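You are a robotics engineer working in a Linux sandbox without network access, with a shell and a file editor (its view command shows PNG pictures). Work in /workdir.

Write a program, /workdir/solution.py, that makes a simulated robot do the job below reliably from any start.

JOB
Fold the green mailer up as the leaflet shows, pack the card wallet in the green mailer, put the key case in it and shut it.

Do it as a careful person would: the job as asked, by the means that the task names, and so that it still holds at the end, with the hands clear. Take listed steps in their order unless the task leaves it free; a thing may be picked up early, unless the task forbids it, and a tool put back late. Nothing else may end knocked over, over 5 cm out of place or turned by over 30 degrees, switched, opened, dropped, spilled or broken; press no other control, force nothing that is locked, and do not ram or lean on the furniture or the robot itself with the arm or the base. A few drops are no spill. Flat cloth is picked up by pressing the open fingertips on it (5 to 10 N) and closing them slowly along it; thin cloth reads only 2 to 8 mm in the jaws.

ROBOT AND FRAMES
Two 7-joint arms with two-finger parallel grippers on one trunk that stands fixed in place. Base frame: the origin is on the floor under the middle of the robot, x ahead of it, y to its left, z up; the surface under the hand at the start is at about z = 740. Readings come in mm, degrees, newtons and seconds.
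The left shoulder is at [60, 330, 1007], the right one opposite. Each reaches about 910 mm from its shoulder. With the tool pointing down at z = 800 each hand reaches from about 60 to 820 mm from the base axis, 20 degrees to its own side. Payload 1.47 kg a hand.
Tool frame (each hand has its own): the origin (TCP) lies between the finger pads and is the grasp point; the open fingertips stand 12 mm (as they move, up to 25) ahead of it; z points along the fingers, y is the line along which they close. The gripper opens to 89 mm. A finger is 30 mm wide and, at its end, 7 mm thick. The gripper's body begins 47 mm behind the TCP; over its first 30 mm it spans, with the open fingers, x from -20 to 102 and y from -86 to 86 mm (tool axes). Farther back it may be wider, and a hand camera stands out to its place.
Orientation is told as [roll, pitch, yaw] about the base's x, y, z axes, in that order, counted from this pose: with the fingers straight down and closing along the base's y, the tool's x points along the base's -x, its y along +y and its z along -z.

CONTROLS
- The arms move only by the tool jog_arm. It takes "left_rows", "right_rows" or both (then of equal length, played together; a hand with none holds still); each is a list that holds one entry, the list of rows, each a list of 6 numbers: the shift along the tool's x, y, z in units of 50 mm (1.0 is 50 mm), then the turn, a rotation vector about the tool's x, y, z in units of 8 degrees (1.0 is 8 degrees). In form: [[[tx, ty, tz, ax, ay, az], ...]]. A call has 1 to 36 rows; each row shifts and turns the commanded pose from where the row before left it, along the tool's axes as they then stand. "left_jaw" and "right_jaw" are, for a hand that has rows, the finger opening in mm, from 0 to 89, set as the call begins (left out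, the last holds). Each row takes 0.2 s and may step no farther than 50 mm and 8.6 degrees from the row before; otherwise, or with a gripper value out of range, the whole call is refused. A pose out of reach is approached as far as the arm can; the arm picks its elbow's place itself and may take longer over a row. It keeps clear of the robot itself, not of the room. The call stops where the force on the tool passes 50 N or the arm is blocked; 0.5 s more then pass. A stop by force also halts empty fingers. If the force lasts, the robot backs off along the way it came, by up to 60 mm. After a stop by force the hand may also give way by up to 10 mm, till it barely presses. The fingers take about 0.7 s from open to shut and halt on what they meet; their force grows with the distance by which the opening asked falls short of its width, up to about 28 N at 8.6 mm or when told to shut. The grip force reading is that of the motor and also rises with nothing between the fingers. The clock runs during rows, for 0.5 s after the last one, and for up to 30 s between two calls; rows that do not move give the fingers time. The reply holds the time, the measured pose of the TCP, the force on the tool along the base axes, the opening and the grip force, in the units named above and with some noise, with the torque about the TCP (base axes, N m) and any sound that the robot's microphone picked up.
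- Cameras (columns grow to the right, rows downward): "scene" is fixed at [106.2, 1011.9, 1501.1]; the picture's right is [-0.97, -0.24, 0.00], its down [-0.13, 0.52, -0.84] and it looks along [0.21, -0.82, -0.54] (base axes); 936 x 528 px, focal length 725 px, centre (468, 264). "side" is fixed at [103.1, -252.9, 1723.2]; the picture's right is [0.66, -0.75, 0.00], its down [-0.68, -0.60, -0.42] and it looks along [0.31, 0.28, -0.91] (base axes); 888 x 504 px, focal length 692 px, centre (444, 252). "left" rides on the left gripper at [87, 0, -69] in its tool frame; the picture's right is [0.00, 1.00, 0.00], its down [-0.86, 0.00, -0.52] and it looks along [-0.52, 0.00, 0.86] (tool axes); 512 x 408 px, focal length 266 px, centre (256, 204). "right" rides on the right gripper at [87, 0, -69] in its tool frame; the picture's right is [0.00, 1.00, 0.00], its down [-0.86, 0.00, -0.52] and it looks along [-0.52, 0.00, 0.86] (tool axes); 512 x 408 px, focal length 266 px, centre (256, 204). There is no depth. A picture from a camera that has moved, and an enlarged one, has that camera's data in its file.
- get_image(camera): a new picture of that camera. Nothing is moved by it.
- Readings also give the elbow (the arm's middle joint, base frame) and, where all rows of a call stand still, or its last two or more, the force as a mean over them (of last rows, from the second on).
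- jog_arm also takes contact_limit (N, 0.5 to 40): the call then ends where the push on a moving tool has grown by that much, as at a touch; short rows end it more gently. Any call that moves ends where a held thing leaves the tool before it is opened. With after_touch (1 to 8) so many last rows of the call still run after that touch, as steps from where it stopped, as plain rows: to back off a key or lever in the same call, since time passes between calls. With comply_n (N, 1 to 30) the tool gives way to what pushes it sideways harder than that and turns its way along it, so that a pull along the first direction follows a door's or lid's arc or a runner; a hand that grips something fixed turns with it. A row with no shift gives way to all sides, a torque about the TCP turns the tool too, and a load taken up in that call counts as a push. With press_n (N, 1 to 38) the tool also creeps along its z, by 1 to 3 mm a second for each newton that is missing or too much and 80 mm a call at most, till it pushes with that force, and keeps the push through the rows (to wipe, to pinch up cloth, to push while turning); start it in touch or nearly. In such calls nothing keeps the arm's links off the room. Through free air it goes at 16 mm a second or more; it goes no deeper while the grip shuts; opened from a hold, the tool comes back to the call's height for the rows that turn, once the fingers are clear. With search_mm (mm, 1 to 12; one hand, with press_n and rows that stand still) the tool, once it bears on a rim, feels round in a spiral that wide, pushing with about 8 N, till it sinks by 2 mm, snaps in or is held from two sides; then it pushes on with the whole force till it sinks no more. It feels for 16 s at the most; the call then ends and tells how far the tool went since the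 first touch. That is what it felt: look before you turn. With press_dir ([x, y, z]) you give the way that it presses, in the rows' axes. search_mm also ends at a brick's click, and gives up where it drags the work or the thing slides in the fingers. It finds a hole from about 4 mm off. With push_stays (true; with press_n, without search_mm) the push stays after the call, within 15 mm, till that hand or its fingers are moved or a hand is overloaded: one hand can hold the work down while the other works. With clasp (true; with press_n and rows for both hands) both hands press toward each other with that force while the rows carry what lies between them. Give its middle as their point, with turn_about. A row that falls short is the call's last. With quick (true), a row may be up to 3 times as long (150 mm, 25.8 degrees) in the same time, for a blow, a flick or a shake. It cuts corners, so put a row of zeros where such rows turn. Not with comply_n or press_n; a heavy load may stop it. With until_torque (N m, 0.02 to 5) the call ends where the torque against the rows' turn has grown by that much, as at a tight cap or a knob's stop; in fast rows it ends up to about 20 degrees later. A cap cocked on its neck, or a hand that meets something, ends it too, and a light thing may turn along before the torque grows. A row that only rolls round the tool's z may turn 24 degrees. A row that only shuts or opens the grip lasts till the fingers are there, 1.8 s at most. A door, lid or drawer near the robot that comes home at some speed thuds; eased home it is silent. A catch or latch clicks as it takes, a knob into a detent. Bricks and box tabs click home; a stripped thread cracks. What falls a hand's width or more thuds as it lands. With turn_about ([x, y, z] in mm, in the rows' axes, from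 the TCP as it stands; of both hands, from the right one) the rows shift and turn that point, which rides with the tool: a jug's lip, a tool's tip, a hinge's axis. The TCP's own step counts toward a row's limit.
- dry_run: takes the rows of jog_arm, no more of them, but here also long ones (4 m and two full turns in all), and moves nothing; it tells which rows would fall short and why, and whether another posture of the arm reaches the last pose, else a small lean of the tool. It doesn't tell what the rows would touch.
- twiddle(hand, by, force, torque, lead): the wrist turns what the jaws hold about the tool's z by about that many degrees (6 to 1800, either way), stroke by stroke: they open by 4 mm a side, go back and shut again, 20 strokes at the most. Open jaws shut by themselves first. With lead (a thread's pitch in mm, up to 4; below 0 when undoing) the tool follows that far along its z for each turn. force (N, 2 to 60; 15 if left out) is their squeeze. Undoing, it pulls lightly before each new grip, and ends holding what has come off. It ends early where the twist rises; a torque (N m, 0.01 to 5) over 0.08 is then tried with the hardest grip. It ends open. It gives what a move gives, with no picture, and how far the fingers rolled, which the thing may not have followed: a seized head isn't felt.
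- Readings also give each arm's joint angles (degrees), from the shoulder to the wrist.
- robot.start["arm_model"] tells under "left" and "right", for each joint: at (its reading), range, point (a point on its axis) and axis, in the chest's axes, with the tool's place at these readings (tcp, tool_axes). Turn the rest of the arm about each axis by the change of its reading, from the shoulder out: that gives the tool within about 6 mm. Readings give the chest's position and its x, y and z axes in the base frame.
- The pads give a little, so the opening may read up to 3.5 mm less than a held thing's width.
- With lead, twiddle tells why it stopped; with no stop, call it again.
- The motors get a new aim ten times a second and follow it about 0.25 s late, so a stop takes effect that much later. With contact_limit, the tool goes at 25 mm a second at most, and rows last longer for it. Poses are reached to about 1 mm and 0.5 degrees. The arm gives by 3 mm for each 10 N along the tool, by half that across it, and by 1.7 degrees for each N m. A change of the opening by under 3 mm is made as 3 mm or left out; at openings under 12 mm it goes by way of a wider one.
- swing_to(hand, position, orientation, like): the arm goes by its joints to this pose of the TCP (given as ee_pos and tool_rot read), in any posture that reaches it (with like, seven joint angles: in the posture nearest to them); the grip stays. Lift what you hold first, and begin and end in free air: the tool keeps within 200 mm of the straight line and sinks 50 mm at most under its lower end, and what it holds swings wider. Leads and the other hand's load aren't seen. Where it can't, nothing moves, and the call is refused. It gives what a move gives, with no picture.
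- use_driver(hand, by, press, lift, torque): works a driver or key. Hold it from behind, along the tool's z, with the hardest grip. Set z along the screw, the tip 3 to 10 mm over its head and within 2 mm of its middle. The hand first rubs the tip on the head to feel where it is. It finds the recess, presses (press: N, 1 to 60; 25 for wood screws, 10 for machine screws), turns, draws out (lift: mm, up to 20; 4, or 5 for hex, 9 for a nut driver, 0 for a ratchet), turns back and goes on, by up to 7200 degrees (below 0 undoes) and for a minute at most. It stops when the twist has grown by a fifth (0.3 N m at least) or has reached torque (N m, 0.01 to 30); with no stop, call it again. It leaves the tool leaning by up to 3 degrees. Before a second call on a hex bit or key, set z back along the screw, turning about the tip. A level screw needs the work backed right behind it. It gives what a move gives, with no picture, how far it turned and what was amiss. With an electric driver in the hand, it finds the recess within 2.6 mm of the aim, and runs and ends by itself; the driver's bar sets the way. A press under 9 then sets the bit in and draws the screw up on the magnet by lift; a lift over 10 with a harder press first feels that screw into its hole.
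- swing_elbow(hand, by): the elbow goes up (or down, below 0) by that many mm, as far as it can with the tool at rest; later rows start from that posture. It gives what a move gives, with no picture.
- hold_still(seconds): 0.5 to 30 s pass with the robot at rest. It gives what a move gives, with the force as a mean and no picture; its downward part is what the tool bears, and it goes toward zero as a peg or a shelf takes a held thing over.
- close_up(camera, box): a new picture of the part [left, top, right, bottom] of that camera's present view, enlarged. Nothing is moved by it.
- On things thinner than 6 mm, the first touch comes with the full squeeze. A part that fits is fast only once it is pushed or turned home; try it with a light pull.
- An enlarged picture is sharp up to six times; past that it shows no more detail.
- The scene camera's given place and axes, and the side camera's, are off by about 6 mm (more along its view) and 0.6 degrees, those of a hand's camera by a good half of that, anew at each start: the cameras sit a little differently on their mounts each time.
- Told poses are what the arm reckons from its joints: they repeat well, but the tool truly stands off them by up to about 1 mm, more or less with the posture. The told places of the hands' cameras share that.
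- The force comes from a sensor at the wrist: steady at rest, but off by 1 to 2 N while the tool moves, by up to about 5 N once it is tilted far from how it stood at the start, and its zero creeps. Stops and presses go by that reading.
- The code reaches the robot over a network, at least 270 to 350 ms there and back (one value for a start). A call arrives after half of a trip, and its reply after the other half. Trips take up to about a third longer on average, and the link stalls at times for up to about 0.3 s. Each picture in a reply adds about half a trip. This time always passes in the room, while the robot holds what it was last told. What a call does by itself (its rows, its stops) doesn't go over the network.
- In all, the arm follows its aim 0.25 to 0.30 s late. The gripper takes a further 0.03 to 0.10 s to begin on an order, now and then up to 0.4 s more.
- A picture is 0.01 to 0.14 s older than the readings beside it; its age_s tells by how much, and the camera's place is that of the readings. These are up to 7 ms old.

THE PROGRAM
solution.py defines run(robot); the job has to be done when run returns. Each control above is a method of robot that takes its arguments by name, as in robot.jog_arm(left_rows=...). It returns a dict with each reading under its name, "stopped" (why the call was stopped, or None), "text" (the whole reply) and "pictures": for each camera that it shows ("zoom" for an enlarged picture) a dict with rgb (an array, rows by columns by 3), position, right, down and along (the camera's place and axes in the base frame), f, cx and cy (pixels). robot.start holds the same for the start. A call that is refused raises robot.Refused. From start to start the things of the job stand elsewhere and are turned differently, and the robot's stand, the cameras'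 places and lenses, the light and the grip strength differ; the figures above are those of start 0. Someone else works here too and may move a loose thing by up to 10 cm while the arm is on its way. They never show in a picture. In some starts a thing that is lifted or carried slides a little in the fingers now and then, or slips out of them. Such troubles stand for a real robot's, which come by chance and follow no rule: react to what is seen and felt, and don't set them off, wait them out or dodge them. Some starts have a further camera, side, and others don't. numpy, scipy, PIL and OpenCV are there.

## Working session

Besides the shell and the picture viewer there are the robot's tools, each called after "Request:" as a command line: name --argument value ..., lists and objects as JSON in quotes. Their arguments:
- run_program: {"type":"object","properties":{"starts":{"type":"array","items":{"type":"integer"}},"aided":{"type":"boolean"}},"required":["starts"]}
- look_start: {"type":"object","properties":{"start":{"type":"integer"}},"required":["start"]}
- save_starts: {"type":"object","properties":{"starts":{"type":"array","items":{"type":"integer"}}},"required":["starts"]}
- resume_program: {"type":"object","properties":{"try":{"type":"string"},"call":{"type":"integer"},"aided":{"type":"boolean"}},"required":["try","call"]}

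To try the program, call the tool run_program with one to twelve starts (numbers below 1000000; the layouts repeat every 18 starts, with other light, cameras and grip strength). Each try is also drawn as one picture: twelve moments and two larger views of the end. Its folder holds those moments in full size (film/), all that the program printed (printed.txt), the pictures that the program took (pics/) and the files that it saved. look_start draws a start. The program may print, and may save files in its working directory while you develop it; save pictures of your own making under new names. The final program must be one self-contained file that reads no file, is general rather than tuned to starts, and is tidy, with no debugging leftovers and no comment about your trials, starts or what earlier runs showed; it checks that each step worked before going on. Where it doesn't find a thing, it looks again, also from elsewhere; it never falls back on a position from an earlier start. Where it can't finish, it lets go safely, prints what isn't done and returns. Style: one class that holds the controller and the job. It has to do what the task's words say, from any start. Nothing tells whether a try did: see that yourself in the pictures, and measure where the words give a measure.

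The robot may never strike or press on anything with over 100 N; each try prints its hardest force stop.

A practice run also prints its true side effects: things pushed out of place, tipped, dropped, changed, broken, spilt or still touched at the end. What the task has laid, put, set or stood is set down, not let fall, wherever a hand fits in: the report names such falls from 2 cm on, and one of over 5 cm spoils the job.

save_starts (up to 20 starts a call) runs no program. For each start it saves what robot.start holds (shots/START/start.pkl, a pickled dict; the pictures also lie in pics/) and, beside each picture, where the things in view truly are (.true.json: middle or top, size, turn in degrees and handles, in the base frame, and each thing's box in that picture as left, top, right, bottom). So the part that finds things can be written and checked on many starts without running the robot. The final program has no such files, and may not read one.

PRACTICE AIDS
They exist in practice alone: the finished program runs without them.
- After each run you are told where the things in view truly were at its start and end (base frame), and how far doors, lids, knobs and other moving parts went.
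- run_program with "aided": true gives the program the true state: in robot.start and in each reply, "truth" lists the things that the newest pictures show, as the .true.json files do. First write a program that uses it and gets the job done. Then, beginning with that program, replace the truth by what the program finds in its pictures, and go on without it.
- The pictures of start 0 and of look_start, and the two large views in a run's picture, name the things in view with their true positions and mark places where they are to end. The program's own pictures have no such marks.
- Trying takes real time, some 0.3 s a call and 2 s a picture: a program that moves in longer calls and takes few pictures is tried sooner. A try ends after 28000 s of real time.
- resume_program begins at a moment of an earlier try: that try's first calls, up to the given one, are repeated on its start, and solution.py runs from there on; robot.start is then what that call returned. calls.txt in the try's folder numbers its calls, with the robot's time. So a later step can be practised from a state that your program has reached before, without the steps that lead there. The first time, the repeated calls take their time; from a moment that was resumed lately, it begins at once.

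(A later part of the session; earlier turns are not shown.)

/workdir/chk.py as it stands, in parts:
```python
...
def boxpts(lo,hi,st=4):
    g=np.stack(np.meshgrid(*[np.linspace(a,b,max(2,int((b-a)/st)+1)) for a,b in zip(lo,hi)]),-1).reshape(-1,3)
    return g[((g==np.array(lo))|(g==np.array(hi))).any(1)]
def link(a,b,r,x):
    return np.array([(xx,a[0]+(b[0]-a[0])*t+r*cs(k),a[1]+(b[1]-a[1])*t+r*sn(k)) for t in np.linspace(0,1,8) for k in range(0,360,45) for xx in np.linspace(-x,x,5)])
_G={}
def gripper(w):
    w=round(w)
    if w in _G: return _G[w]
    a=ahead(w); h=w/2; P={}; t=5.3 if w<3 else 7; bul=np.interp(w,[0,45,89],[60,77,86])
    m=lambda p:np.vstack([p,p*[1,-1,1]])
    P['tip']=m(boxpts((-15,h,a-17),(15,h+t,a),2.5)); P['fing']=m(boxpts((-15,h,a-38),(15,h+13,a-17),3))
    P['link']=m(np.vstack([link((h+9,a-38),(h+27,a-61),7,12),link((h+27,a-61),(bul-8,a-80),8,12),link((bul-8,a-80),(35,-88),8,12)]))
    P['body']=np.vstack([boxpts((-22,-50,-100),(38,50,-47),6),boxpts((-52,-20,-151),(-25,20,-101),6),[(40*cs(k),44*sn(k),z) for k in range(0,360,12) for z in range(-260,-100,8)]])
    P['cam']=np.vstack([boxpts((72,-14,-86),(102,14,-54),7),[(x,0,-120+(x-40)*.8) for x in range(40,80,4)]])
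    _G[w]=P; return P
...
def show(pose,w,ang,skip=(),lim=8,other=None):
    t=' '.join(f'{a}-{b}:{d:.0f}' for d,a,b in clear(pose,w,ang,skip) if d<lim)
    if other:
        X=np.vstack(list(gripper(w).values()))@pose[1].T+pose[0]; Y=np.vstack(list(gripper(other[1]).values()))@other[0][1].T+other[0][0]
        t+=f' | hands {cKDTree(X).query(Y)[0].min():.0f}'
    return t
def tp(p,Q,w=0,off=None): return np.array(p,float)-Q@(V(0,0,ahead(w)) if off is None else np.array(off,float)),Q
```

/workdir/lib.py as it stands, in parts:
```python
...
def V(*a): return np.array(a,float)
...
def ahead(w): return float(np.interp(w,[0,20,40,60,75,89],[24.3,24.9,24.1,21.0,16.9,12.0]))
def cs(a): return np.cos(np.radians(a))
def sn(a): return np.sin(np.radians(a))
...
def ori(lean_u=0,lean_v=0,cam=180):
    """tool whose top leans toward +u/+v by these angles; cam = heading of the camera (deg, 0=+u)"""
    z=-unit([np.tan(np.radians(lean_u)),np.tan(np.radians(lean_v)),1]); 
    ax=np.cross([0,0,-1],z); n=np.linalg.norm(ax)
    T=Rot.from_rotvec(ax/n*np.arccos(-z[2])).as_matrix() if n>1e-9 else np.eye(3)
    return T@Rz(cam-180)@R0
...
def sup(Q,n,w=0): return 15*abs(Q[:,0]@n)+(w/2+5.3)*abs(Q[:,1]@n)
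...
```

View /tmp/a.png

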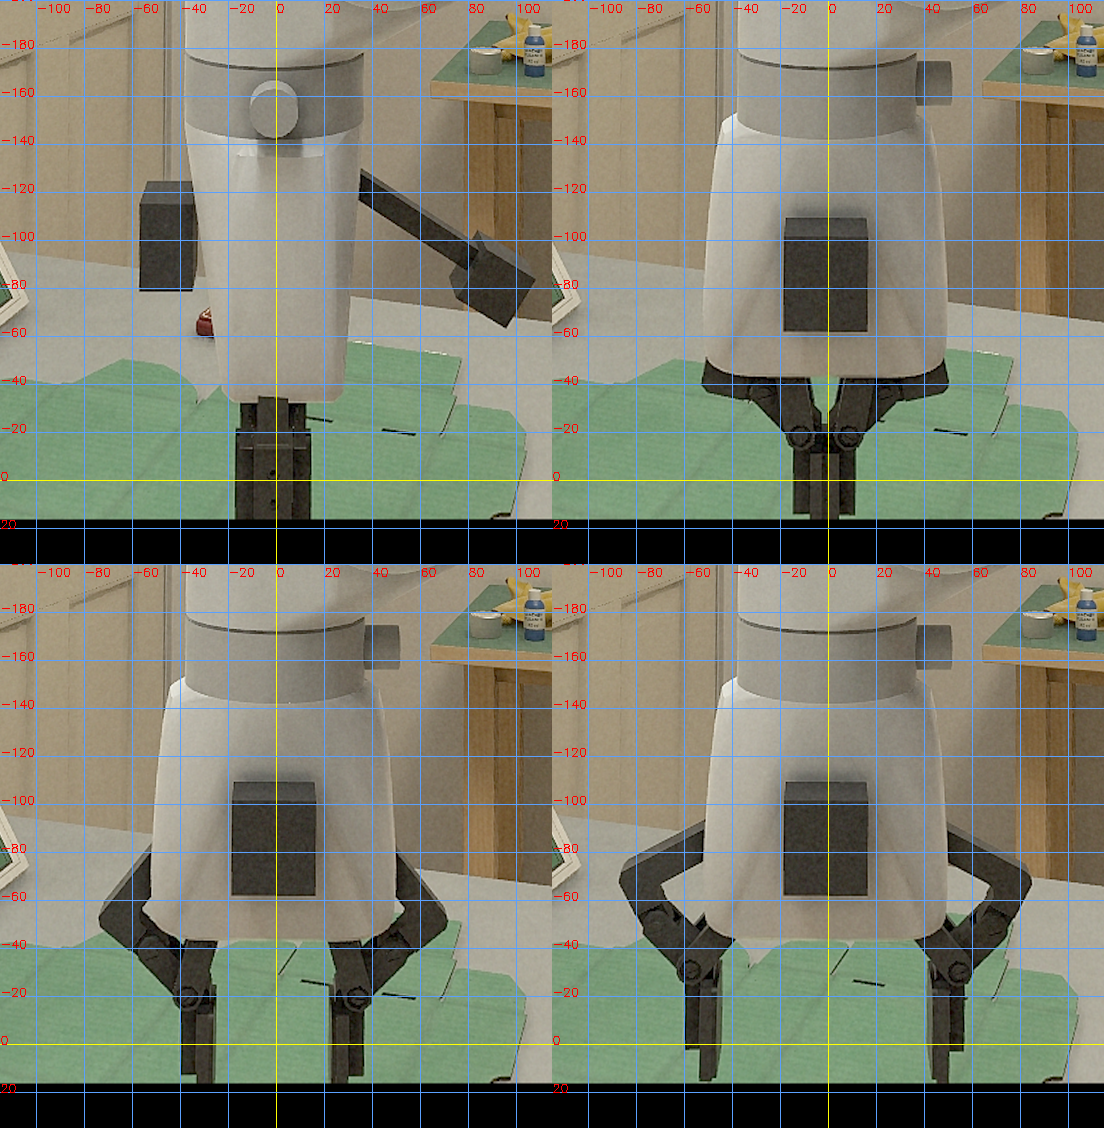

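```bash
cd /workdir
python3 - <<'EOF'
s=open('/workdir/chk.py').read()
a=s.index("    a=ahead(w); h=w/2"); b=s.index("    _G[w]=P")
s=s[:a]+"""    a=ahead(w); h=w/2; P={}; t=5.3 if w<3 else 7; bul=np.interp(w,[0,48,89],[51,71,85]); bz=np.interp(w,[0,48,89],[-42,-56,-69])
    m=lambda p:np.vstack([p,p*[1,-1,1]])
    P['tip']=m(boxpts((-15,h,a-15),(15,h+t,a),2.5)); P['fing']=m(boxpts((-15,h,a-40),(15,h+13,a-15),3))
    P['link']=m(np.vstack([link((h+11,a-44),(h+27,a-62),7,13),link((h+27,a-62),(bul-6,bz),6,8),link((bul-6,bz),(40,-88),6,8)]))
    P['body']=np.vstack([boxpts((-23,-50,-70),(27,50,-46),5),[(np.interp(z,[-148,-70],[37,29])*np.sign(cs(k))*abs(cs(k))**.6,np.interp(z,[-148,-70],[45,50])*np.sign(sn(k))*abs(sn(k))**.6,z) for k in range(0,360,8) for z in range(-148,-70,6)],[(38*cs(k),38*sn(k),z) for k in range(0,360,12) for z in range(-260,-148,8)]])
    P['block']=boxpts((-55,-16,-121),(-30,16,-79),5)
    P['cam']=np.vstack([boxpts((72,-14,-102),(108,14,-64),7),[(x,0,-122+(x-35)*.65) for x in range(35,80,4)]])
"""+s[b:]
open('/workdir/chk.py','w').write(s)
EOF
cat > t1.py <<'EOF'
exec(open('chk.py').read())
A0=dict(F=87,B=84,L=-18)
H=(tp((-8,-35,7),ori(-4,-10,248)),0)
print('holder',show(*H,dict(F=90,B=90,L=0),lim=15),'/',show(*H,dict(F=90,B=90,L=0,rfe=90,rbe=90,ro=90,rt=90,ri=90),lim=15))
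def ear(e,phi,r=42):
    d=V(-e*sn(phi),cs(phi),0); n=V(e*cs(phi),sn(phi),0)
    Q=ori(e*np.interp(phi,[0,90,145],[10,0,-12] if e>0 else [10,0,-6]),np.interp(phi,[60,140],[38,30]),225 if e>0 else 185)
    p,Q=tp(V(e*54,87.2,0)+d*r+n*1.5,Q,off=V(-15*np.tanh(Q[:,0]@n/.25),-5.3*np.tanh(Q[:,1]@n/.25),24.3))
    p[2]+=8+sup(Q,V(0,0,1))-(p+Q[:,2]*24.3)[2]
    return p,Q
for e,k in((-1,'lfe'),(1,'lbe')):
    for phi in (-40,-15,0,20,40,60,80,100,120,140,155):
        A=dict(A0,lfe=87); A[k]=phi
        print(k,phi,ear(e,phi)[0],show(ear(e,phi),0,A,other=H,lim=9))
EOF
python3 t1.py
```

```text
holder tip-base:1 tip-table:4 link-F:5 body-L:11 body-F:13 link-L:15 / tip-base:1 tip-table:4 link-F:5 body-rt:10 body-ro:10 body-L:11 body-ri:11 body-F:13 link-ri:13 link-rt:14 link-L:15
lfe -40 [-100.1  127.5   31.5] fing-lfe:-6 tip-lfe:-5 tip-table:8 link-lfe:8 | hands 129
lfe -15 [-84.4 138.1  31.5] tip-lfe:-2 fing-lfe:-2 tip-table:8 link-lfe:9 | hands 135
lfe 0 [-73.7 142.9  31.5] tip-lfe:-1 fing-lfe:-0 tip-lo:8 tip-table:8 | hands 138
lfe 20 [-58.7 144.   31.1] tip-lfe:-1 fing-lfe:0 tip-lo:6 tip-table:8 | hands 136
lfe 40 [-45.1 137.9  30.7] tip-lfe:-1 fing-lfe:1 tip-lo:5 tip-table:8 | hands 126
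lfe 60 [-33.8 127.4  30.5] tip-lfe:-1 fing-lfe:2 tip-lo:5 tip-table:8 | hands 114
lfe 80 [-19.3 114.1  31.3] tip-lfe:-1 fing-lfe:2 tip-lo:5 tip-table:8 | hands 98
lfe 100 [ -1.4 100.1  32.1] tip-lfe:-1 fing-lfe:1 tip-lo:5 tip-base:5 tip-table:8 | hands 81
lfe 120 [-1.7 85.7 32.8] tip-lfe:0 fing-lfe:3 tip-base:5 tip-table:8 | hands 66
lfe 140 [-9.6 73.3 33.4] tip-lfe:0 fing-lfe:3 tip-base:5 tip-table:8 | hands 52
lfe 155 [-18.3  66.2  33.6] tip-lfe:0 fing-lfe:4 tip-base:5 tip-table:8 | hands 46
lbe -40 [ 95.3 134.8  36.7] fing-lbe:-13 tip-lbe:-8 tip-table:8 | hands 121
lbe -15 [ 83.2 146.7  36.7] fing-lbe:-5 tip-lbe:-4 tip-table:8 | hands 127
lbe 0 [ 72.6 148.7  36.7] tip-lbe:-2 fing-lbe:-0 tip-table:8 | hands 126
lbe 20 [ 57.5 147.   36.6] tip-lbe:-2 fing-lbe:0 body-lw:2 tip-lo:7 tip-table:8 | hands 121
lbe 40 [ 42.7 141.4  36.4] tip-lbe:-2 fing-lbe:4 tip-lo:5 tip-table:8 body-lw:8 | hands 114
lbe 60 [ 28.  134.1  36.3] tip-lbe:-2 fing-lbe:5 tip-lo:5 tip-table:8 | hands 109
lbe 80 [ 20.2 121.6  36.2] tip-lbe:-1 fing-lbe:4 tip-lo:5 tip-table:8 | hands 95
lbe 100 [ 18.1 106.5  35.9] tip-lbe:-0 body-lw:2 fing-lbe:3 tip-lo:5 tip-lfe:8 tip-table:8 fing-lfe:8 | hands 80
lbe 120 [17.5 89.  35.4] tip-lbe:-0 fing-lfe:1 fing-lbe:2 link-lfe:5 tip-base:5 tip-lo:5 body-lw:7 tip-table:8 | hands 64
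lbe 140 [12.7 66.1 34.7] link-lfe:-21 tip-lbe:-0 fing-lbe:0 tip-base:5 body-lfe:7 tip-table:8 | hands 39
lbe 155 [17.  55.9 34.5] link-lfe:-26 body-lfe:0 tip-lbe:0 fing-lbe:1 tip-base:5 tip-table:8 | hands 28
```

```bash
cd /workdir && cat > t1.py <<'EOF'
exec(open('chk.py').read())
A0=dict(F=87,B=88,L=-12)
H=(tp((-8,-35,7),ori(-4,-10,248)),0)
def ear(e,phi,lu=(6,-3,-7),hd=182,lv=(42,40)):
    d=V(-e*sn(phi),cs(phi),0); n=V(e*cs(phi),sn(phi),0)
    r=np.interp(phi,[80,100,125,150],[44,42,42,42] if e<0 else [44,22,25,38])
    Q=ori(e*np.interp(phi,[0,40,120],lu),np.interp(phi,[60,140],lv),hd)
    p,Q=tp(V(e*54,87.2,0)+d*r+n*1.5,Q,off=V(-15*np.tanh(Q[:,0]@n/.15),-5.3*np.tanh(Q[:,1]@n/.15),24.3))
    p[2]+=8+sup(Q,V(0,0,1))-(p+Q[:,2]*24.3)[2]
    return p,Q
for e,k in((1,'lbe'),):
    for phi in (-40,-15,0,20,40,60,80,90,100,110,120,140,155):
        A=dict(A0,lfe=87); A[k]=phi
        print(k,phi,ear(e,phi)[0],show(ear(e,phi),0,A,other=H,lim=14,skip=[('tip','table'),('tip','lo'),('tip','base')]))
EOF
python3 t1.py
```

```text
lbe -40 [100.6 132.2  31. ] tip-lbe:-5 fing-lbe:-5 link-lbe:10 body-lw:12 | hands 149
lbe -15 [ 84.  141.8  31. ] tip-lbe:-2 fing-lbe:-1 body-lw:9 link-lbe:10 | hands 151
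lbe 0 [ 72.5 145.8  31. ] tip-lbe:-1 fing-lbe:0 link-lw:11 link-lbe:11 body-lw:13 | hands 150
lbe 20 [ 55.6 149.1  30.2] tip-lbe:-1 fing-lbe:0 fing-lt:12 fing-lo:12 fing-li:12 tip-lt:13 | hands 146
lbe 40 [ 40.8 142.6  29.8] tip-lbe:-0 fing-lbe:2 fing-lo:11 fing-lt:11 body-lw:12 fing-table:14 | hands 136
lbe 60 [ 30.3 131.4  30. ] tip-lbe:-0 fing-lbe:3 fing-lo:11 body-lw:13 fing-table:14 | hands 123
lbe 80 [ 22.8 117.   30.3] tip-lbe:-0 fing-lbe:3 fing-lo:11 tip-lfe:13 | hands 108
lbe 90 [ 24.3 108.9  30.5] tip-lbe:-1 fing-lbe:4 fing-lo:11 tip-B:12 tip-lfe:14 fing-lfe:14 | hands 100
lbe 100 [ 20.3 104.2  30.6] tip-lbe:-1 fing-lbe:4 fing-lfe:10 tip-lfe:10 fing-lo:11 | hands 94
lbe 110 [15.3 99.7 30.7] tip-lbe:-0 fing-lbe:4 fing-lfe:4 tip-lfe:5 link-lfe:10 fing-lo:11 block-lw:14 | hands 89
lbe 120 [15.  95.1 30.9] tip-lbe:0 fing-lfe:4 tip-lfe:4 fing-lbe:5 link-lfe:7 block-lw:10 fing-lo:11 fing-base:14 | hands 84
lbe 140 [14.6 81.7 31. ] tip-lbe:0 fing-lfe:2 block-lw:4 fing-lbe:4 link-lfe:5 tip-lfe:10 fing-base:11 fing-lo:13 | hands 71
lbe 155 [19.4 72.  31. ] block-lw:-2 tip-lbe:0 fing-lbe:4 fing-lfe:7 link-lfe:9 fing-base:11 link-lbe:14 | hands 62
```

```bash
cd /workdir && ls && cat lib.py
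```

```text
chk.py
e1.py
fitc.py
geo.py
kin.py
lg.sh
lib.py
model.py
mont.py
pics
rect.py
runs
shots
solution.py
start0
steps.py
t1.py
t2.py
import numpy as np, json
from scipy.spatial.transform import Rotation as Rot
np.set_printoptions(precision=1,suppress=True,linewidth=200)
R0=np.diag([-1.,1,-1])
def E(r,p,y): return Rot.from_euler('xyz',[r,p,y],degrees=True).as_matrix()@R0
def Rx(a): return Rot.from_euler('x',a,degrees=True).as_matrix()
def Ry(a): return Rot.from_euler('y',a,degrees=True).as_matrix()
def Rz(a): return Rot.from_euler('z',a,degrees=True).as_matrix()
def V(*a): return np.array(a,float)
SHORT={'front wall':'F','back wall':'B','lid':'L','tuck flap':'T','left front ear':'lfe','right front ear':'rfe','left back ear':'lbe','right back ear':'rbe','left lid wing':'lw','right lid wing':'rw','left outer wall':'lo','left wall top':'lt','left inner wall':'li','right outer wall':'ro','right wall top':'rt','right inner wall':'ri'}
def rod(a,t): return Rot.from_rotvec(a*t).as_matrix()
class Arm:
    def __init__(s,st,h):
        m=st['arm_model'][h]; s.at=np.array(m['at']); s.rng=np.array(m['range']); c=np.array(st['chest position']); A=np.array(st['chest axes']).T
        s.pt=np.array(m['point'])@A.T+c; s.ax=np.array(m['axis'])@A.T; s.ax/=np.linalg.norm(s.ax,axis=1)[:,None]; s.tcp=A@np.array(m['tcp'])+c; s.R=A@np.array(m['tool_axes']).T
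    def fk(s,q):
        R=np.eye(3);t=np.zeros(3);P=[];A=[]
        rs=Rot.from_rotvec(s.ax*np.radians(q-s.at)[:,None]).as_matrix()
        for i in range(7):
            P.append(R@s.pt[i]+t);A.append(R@s.ax[i])
            t=R@(s.pt[i]-rs[i]@s.pt[i])+t; R=R@rs[i]
        return R@s.tcp+t,R@s.R,np.array(P),np.array(A)
    def ik(s,p,R,q,it=60):
        q=np.array(q,float); free=[0,1,3,4,5,6]
        for k in range(it):
            x,X,P,A=s.fk(q)
            e=np.r_[(p-x)/200,Rot.from_matrix(R@X.T).as_rotvec()]
            if np.abs(e).max()<1e-3: break
            J=np.vstack([np.cross(A,x-P).T/200,A.T])[:,free]
            dq=np.degrees(J.T@np.linalg.solve(J@J.T+1e-4*np.eye(6),e)); dq*=min(1,20/np.abs(dq).max())
            q[free]+=dq; q[6]=(q[6]+180)%360-180; q[:6]=np.clip(q[:6],s.rng[:6,0],s.rng[:6,1])
        return q,np.abs(e).max()
    def natural(s,p,R,q3=0):
        return min((s.ik(p,R,[30,20,q3,110,0,50,g]) for g in(-150,-30,90)),key=lambda r:r[1])
CAMS={'side': {'position': [229.6, 776.0, 1164.6], 'right': [-0.9482, -0.3177, 0.0], 'down': [-0.1152, 0.3436, -0.932], 'along': [0.2961, -0.8837, -0.3624], 'f': 692.4, 'cx': 444.0, 'cy': 252.0}, 'scene': {'position': [970.7, 831.0, 1608.2], 'right': [-0.8751, 0.484, 0.0], 'down': [0.312, 0.5641, -0.7645], 'along': [-0.37, -0.669, -0.6446], 'f': 725.3, 'cx': 468.0, 'cy': 264.0}}
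class C:
    def __init__(s,robot):
        s.r=robot; s.last=robot.start; s.f=open('log.txt','w'); s.n=0; s.g=open('data.txt','w')
        s.cmd={h:s.meas(h) for h in('left','right')}
        s.arm={h:Arm(robot.start,h) for h in s.cmd}; s.q=False
        s.tr={}; s.truth(robot.start); s.frame()
    def log(s,*a): print(*a,file=s.f,flush=True)
    def truth(s,r):
        s.ang={}
        for t in r.get('truth') or []:
            s.tr[t['name']]=t
            n=t['name'][13:]
            if n in SHORT: s.ang[SHORT[n]]=t['now']
    def frame(s):
        m=s.tr['green mailer']; s.o=V(m['centre'][0],m['centre'][1],740); s.yaw=m['yaw']+90; s.M=Rz(s.yaw)
    def meas(s,h): return np.array(s.last[h+'_ee_pos'],float),E(*s.last[h+'_tool_rot'])
    def W(s,p,R,off=(0,0,0)):
        R=s.M@R; return s.o+s.M@np.array(p,float)-R@np.array(off,float),R
    def loc(s,h,off=(0,0,0)):
        p,R=s.meas(h); return s.M.T@(p+R@np.array(off,float)-s.o)
    def force(s,h): return s.M.T@np.array(s.last.get(h+'_mean force',s.last[h+'_wrist_force']))
    def split(s,h,pose):
        p,Q=pose; ax=np.cross([0,0,-1],Q[:,2]); tilt=ax/max(np.linalg.norm(ax),1e-9)*np.arccos(np.clip(-Q[2,2],-1,1))
        Y=Rot.from_rotvec(-tilt).as_matrix()@Q@R0; sg=1 if h==L else -1; w=p-Q[:,2]*170-s.arm[h].pt[0]
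        lo=sg*np.degrees(np.arctan2(w[1],w[0]))-35
        return np.r_[p,tilt,sg*((sg*np.degrees(np.arctan2(Y[1,0],Y[0,0]))-lo)%360+lo)]
    def seg(s,a,b,step=30,turn=7.5,n=None,h=None):
        if h and np.degrees(Rot.from_matrix(a[1].T@b[1]).magnitude())>30:
            A,B=s.split(h,a),s.split(h,b); d=B-A
            n=int(np.ceil(max(np.linalg.norm(d[:3])/step,np.hypot(np.degrees(np.linalg.norm(d[3:6])),d[6])*1.05/turn)))
            return [(x[:3],Rot.from_rotvec(x[3:6]).as_matrix()@Rz(x[6])@R0) for x in np.linspace(A,B,n+1)[1:]]
        rv=Rot.from_matrix(a[1].T@b[1]).as_rotvec()
        n=n or max(1,int(np.ceil(max(np.linalg.norm(b[0]-a[0])/step,np.degrees(np.linalg.norm(rv))/turn))))
        return [(a[0]+(b[0]-a[0])*k/n,a[1]@Rot.from_rotvec(rv*k/n).as_matrix()) for k in range(1,n+1)]
    def path(s,h,wps,step=30,turn=7.5):
        out=[];a=s.cmd[h]
        for b in wps: out+=s.seg(a,b,step,turn,h=h); a=b
        return out
    def rows(s,a,ps):
        out=[]
        for b in ps:
            out.append([float(x) for x in np.r_[a[1].T@(b[0]-a[0])/50,Rot.from_matrix(a[1].T@b[1]).as_rotvec(degrees=True)/8]]); a=b
        return [out]
    def note(s,r,tag,hs=('left','right')):
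        s.last=r; s.truth(r); s.n+=1
        m=s.tr['green mailer']
        t=f"{s.n} {tag} t={r['t']:.0f}"
        for h in hs: t+=f" | {h[0]} {s.loc(h)} F{s.force(h)} w{r[h+'_width']:.0f}"+(' q'+','.join(f'{x:.0f}' for x in r[h+'_joint angles']) if s.q else '')
        if r['stopped']: t+=' STOP '+str(r['stopped'])[:75]
        extra=[l for l in r['text'].split('\n') if not l.startswith(('t:','left_','right_','chest','left joints','right joints'))]
        extra=[l for l in extra if not l.startswith(('stopped in','stops so far'))]
        if extra: t+=' TXT '+' '.join(extra)[:300]
        t+=' || '+' '.join(f'{k}{v:.0f}' for k,v in s.ang.items() if abs(v)>0.6)
        d=s.M.T@(V(*m['centre'])-s.o)-V(0,0,1.5); dy=m['yaw']+90-s.yaw
        if np.abs(d).max()>1.6 or abs(dy)>1.1: t+=f" box{d}{dy:.0f}"
        s.log(t)
    def play(s,tag,left=None,right=None,jaw={},still=0,keep=False,**kw):
        P={h:list(p) for h,p in(('left',left),('right',right)) if p is not None}
        n=max(len(p) for p in P.values())+still
        for h,p in P.items(): p+= [p[-1] if p else s.cmd[h]]*(n-len(p))
        for i in range(0,n,36):
            a={h+'_rows':s.rows(s.cmd[h],p[i:i+36]) for h,p in P.items()}
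            a.update({h+'_jaw':float(w) for h,w in jaw.items()})
            r=s.r.jog_arm(**a,**kw)
            for h,p in P.items(): s.cmd[h]=p[i:i+36][-1]
            s.note(r,tag,list(P))
            for h in P:
                if h+'_mean force' in r: print(json.dumps(dict(n=s.n,h=h,tag=tag,q=r[h+'_joint angles'],e=list(s.cmd[h][0]-s.meas(h)[0]),er=list(Rot.from_matrix(s.cmd[h][1]@s.meas(h)[1].T).as_rotvec(degrees=True)),F=r[h+'_mean force'],T=r[h+'_ft_torque'])),file=s.g,flush=True)
            for h in P:
                if r['stopped'] or 'press_n' in kw or 'comply_n' in kw or (not keep and np.linalg.norm(s.meas(h)[0]-s.cmd[h][0])>14):
                    if not r['stopped'] and not kw: s.log('   SHORT',h,s.meas(h)[0]-s.cmd[h][0],r[h+'_joint angles'])
                    s.cmd[h]=s.meas(h)
            assert 'out of reach' not in r['text']
            if r['stopped']: break
        return r
    def go(s,tag,h,*wps,step=30,turn=7.5,jaw=None,**kw):
        return s.play(tag,**{h:s.path(h,wps,step,turn)},jaw={} if jaw is None else {h:jaw},**kw)
    def swing(s,h,pose,like=None):
        e=Rot.from_matrix(pose[1]@R0).as_euler('xyz',degrees=True)
        if like is None: like=s.arm[h].natural(*pose)[0]
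        kw={'like':[float(x) for x in like]}
        r=s.r.swing_to(hand=h,position=[float(x) for x in pose[0]],orientation=[float(x) for x in e],**kw)
        s.note(r,'swing',[h]); s.cmd[h]=s.meas(h)
    def give(s,h,F,off=24):
        x,X,P,A=s.arm[h].fk(np.array(s.last[h+'_joint angles'])); J=np.cross(A,x+X[:,2]*off-P).T
        return J@(J.T@F*1.3e-3/V(1500,1500,1000,1000,1000,800,800))+V(0,0,.12)*F
    def pressing(s,h,F,down_only=False):
        F=s.M@np.array(F,float); d=s.give(h,F)
        if down_only and d[2]>0: d=F
        d=d/np.linalg.norm(d)
        return dict(press_n=float(np.clip(F@d,1,38)),press_dir=[float(x) for x in s.cmd[h][1].T@d],push_stays=True)
    def load(s,h,F,tag='load',tol=1.2,n=4,cap=16):
        F=s.M@np.array(F,float)
        for k in range(n):
            e=F+np.array(s.last.get(h+'_mean force',s.last[h+'_wrist_force'])) if k or h+'_mean force' in s.last else F
            if k and np.linalg.norm(e)<tol: return True
            d=s.give(h,e); d*=min(1,cap/np.linalg.norm(d)); p,Q=s.cmd[h]
            s.play(tag,**{h:s.seg((p,Q),(p+d,Q),n=2)},still=3,keep=True)
    def sync(s,*hs):
        for h in hs or s.cmd: s.cmd[h]=s.meas(h)
    def hold(s,t=1,tag='hold'): s.note(s.r.hold_still(seconds=t),tag)
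    def snap(s,cam='side',at=(0,0,20),rad=170):
        c={k:np.array(v) for k,v in CAMS[cam].items()} if cam in('side','scene') else None
        if cam in('side','scene'):
            c=s.cams[cam] if hasattr(s,'cams') else c
            d=s.o+s.M@np.array(at,float)-c['position']; z=d@c['along']
            x=c['cx']+c['f']*(d@c['right'])/z; y=c['cy']+c['f']*(d@c['down'])/z; w=rad*c['f']/z
            H,Wd=2*c['cy'],2*c['cx']
            r=s.r.close_up(camera=cam,box=[int(max(0,x-w)),int(max(0,y-w*.56)),int(min(Wd,x+w)),int(min(H,y+w*.56))])
        else: r=s.r.get_image(camera=cam)
        s.n+=1; s.truth(r); s.log(s.n,'snap',cam,' '.join(f'{k}{v:.0f}' for k,v in s.ang.items())); return r

def ahead(w): return float(np.interp(w,[0,20,40,60,75,89],[24.3,24.9,24.1,21.0,16.9,12.0]))
def cs(a): return np.cos(np.radians(a))
def sn(a): return np.sin(np.radians(a))
L,R='left','right'
def unit(a): a=np.array(a,float); return a/np.linalg.norm(a)
def ori(lean_u=0,lean_v=0,cam=180):
    """tool whose top leans toward +u/+v by these angles; cam = heading of the camera (deg, 0=+u)"""
    z=-unit([np.tan(np.radians(lean_u)),np.tan(np.radians(lean_v)),1]); 
    ax=np.cross([0,0,-1],z); n=np.linalg.norm(ax)
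    T=Rot.from_rotvec(ax/n*np.arccos(-z[2])).as_matrix() if n>1e-9 else np.eye(3)
    return T@Rz(cam-180)@R0
MIR=np.diag([1.,-1,1])
class Side:
    def __init__(s,c,sg): s.c=c; s.sg=sg; s.h=L if sg>0 else R; s.o=R if sg>0 else L
    def v(s,p): return np.array(p,float)*[1,s.sg,1]
    def W(s,p,Q,off=None,w=0):
        off=V(0,0,ahead(w)) if off is None else np.array(off,float)
        return s.c.W(s.v(p),Q if s.sg>0 else MIR@Q@MIR,s.v(off))
    def tip(s,h,w=0): return s.v(s.c.loc(h,(0,0,ahead(w))))
def sup(Q,n,w=0): return 15*abs(Q[:,0]@n)+(w/2+5.3)*abs(Q[:,1]@n)
def fl(a): return [float(x) for x in a]
def hold(c,S,h,uv,Q,w=0,force=25,via=60,side=(0,0),**kw):
    z=3+sup(Q,V(0,0,1),w)
    c.go('hold',h,S.W((*uv,z+via),Q,w=w),S.W((*uv,z-1),Q,w=w),jaw=w)
    d=c.give(h,V(0,0,-1)); d=unit(d/-d[2]*[.5,.5,1]+c.M@S.v((*side,0))*.2); p,Qw=c.cmd[h]
    c.play('press',**{h:c.seg((p,Qw),(p+d*force*.35,Qw),n=3)},still=6,press_n=float(-force*d[2]),press_dir=fl(Qw.T@d),push_stays=True)
def rise(c,h,dz=60,**kw):
    p,Q=c.meas(h); c.cmd[h]=(p,Q)
    if c.go('rise',h,(p+V(0,0,dz),Q),keep=True,**kw)['stopped']: c.go('rise',h,(p+V(0,0,dz),Q),**kw)
    c.sync(h)
def track(arm,poses,q3):
    q,e=arm.natural(*poses[0],q3); Q=[q]; bad=e>2e-3
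    for p in poses[1:]:
        q,e=arm.ik(*p,q); q=q.copy(); q[6]=Q[-1][6]+(q[6]-Q[-1][6]+180)%360-180; Q.append(q); bad+=e>2e-3
    return np.array(Q),bad
def posture(arm,poses):
    best=None
    for q3 in(0,20,-20,40,-40,60,-60):
        Q,bad=track(arm,poses,q3)
        Q[:,6]-=360*np.round((Q[:,6].max()+Q[:,6].min())/720)
        over=np.maximum(np.abs(Q[:,6])-168,0); m=np.minimum(Q[:,:6]-arm.rng[:6,0],arm.rng[:6,1]-Q[:,:6]).min()
        cost=bad*100+over.max()+over[0]*3+max(0,8-m)*2+abs(q3)*.05
        if best is None or cost<best[0]: best=cost,Q[0]
        if cost<abs(q3)*.05+1: break
    return best
def hover(c,h,pose,z=260):
    p=pose[0].copy(); sh=c.arm[h].pt[0]; sg=1 if h==L else -1
    p[2]=740+z; p[1]=sg*max(sg*p[1],130); w=p-pose[1][:,2]*200-sh; d=np.linalg.norm(w[:2])
    p[:2]-=w[:2]/d*max(0,d-600)
    return p,pose[1]
def ready(c,h,poses,z=260):
    top=hover(c,h,poses[0],z); ps=[top]
    for b in poses: ps+=c.seg(ps[-1],b,200,30)
    cost,q=posture(c.arm[h],ps); c.log('   posture',h,round(cost,1),q)
    c.swing(h,top,q)
def park(c,*hs,z=260):
    P={}
    for h in hs or (L,R):
        p,Q=c.meas(h); c.cmd[h]=(p,Q); P[h]=c.path(h,[(V(p[0],p[1],max(p[2],740+z-30)),Q),hover(c,h,(p,Q),z)],step=40)
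    if c.play('park',**P,keep=True)['stopped']: park(c,*hs,z=z)
    c.sync(*P)
def above(pose,dz): return pose[0]+V(0,0,dz),pose[1]
def over(c,h,pose,z=200,jaw=None):
    p,Q=pose; c.go('over',h,(V(p[0],p[1],740+z),Q),step=40,jaw=jaw)
def push_edge(c,S,h,e,n,Q,path,A=15,dip=0,dwell=8):
    """friction lift: finger stands on the table outside edge point e (outward normal n), pushes, and follows path (offsets, mailer axes)"""
    c.go('low',h,S.W(e+n*25+V(0,0,12),Q),S.W(e+n*23+V(0,0,-1),Q),S.W(e+n*17+V(0,0,-1),Q),step=25)
    F=c.M@S.v(-n); d=unit(c.give(h,F)); dz=min(np.degrees(np.arcsin(d[2])),0)
    d=F*cs(dip)-V(0,0,sn(dip)); p,Qw=c.cmd[h]; ps=[(p+c.M@S.v(x),Qw) for x in path]
    c.play('lean',**{h:[(p,Qw)]*10},press_n=A,press_dir=fl(Qw.T@d),push_stays=True)
    p,Qw=c.cmd[h]; ps=[(p+c.M@S.v(x),Qw) for x in path]
    return c.play('lift',**{h:[(p,Qw)]*(36-len(ps)-dwell)+ps},still=dwell,press_n=A,press_dir=fl(Qw.T@d),push_stays=True)
```

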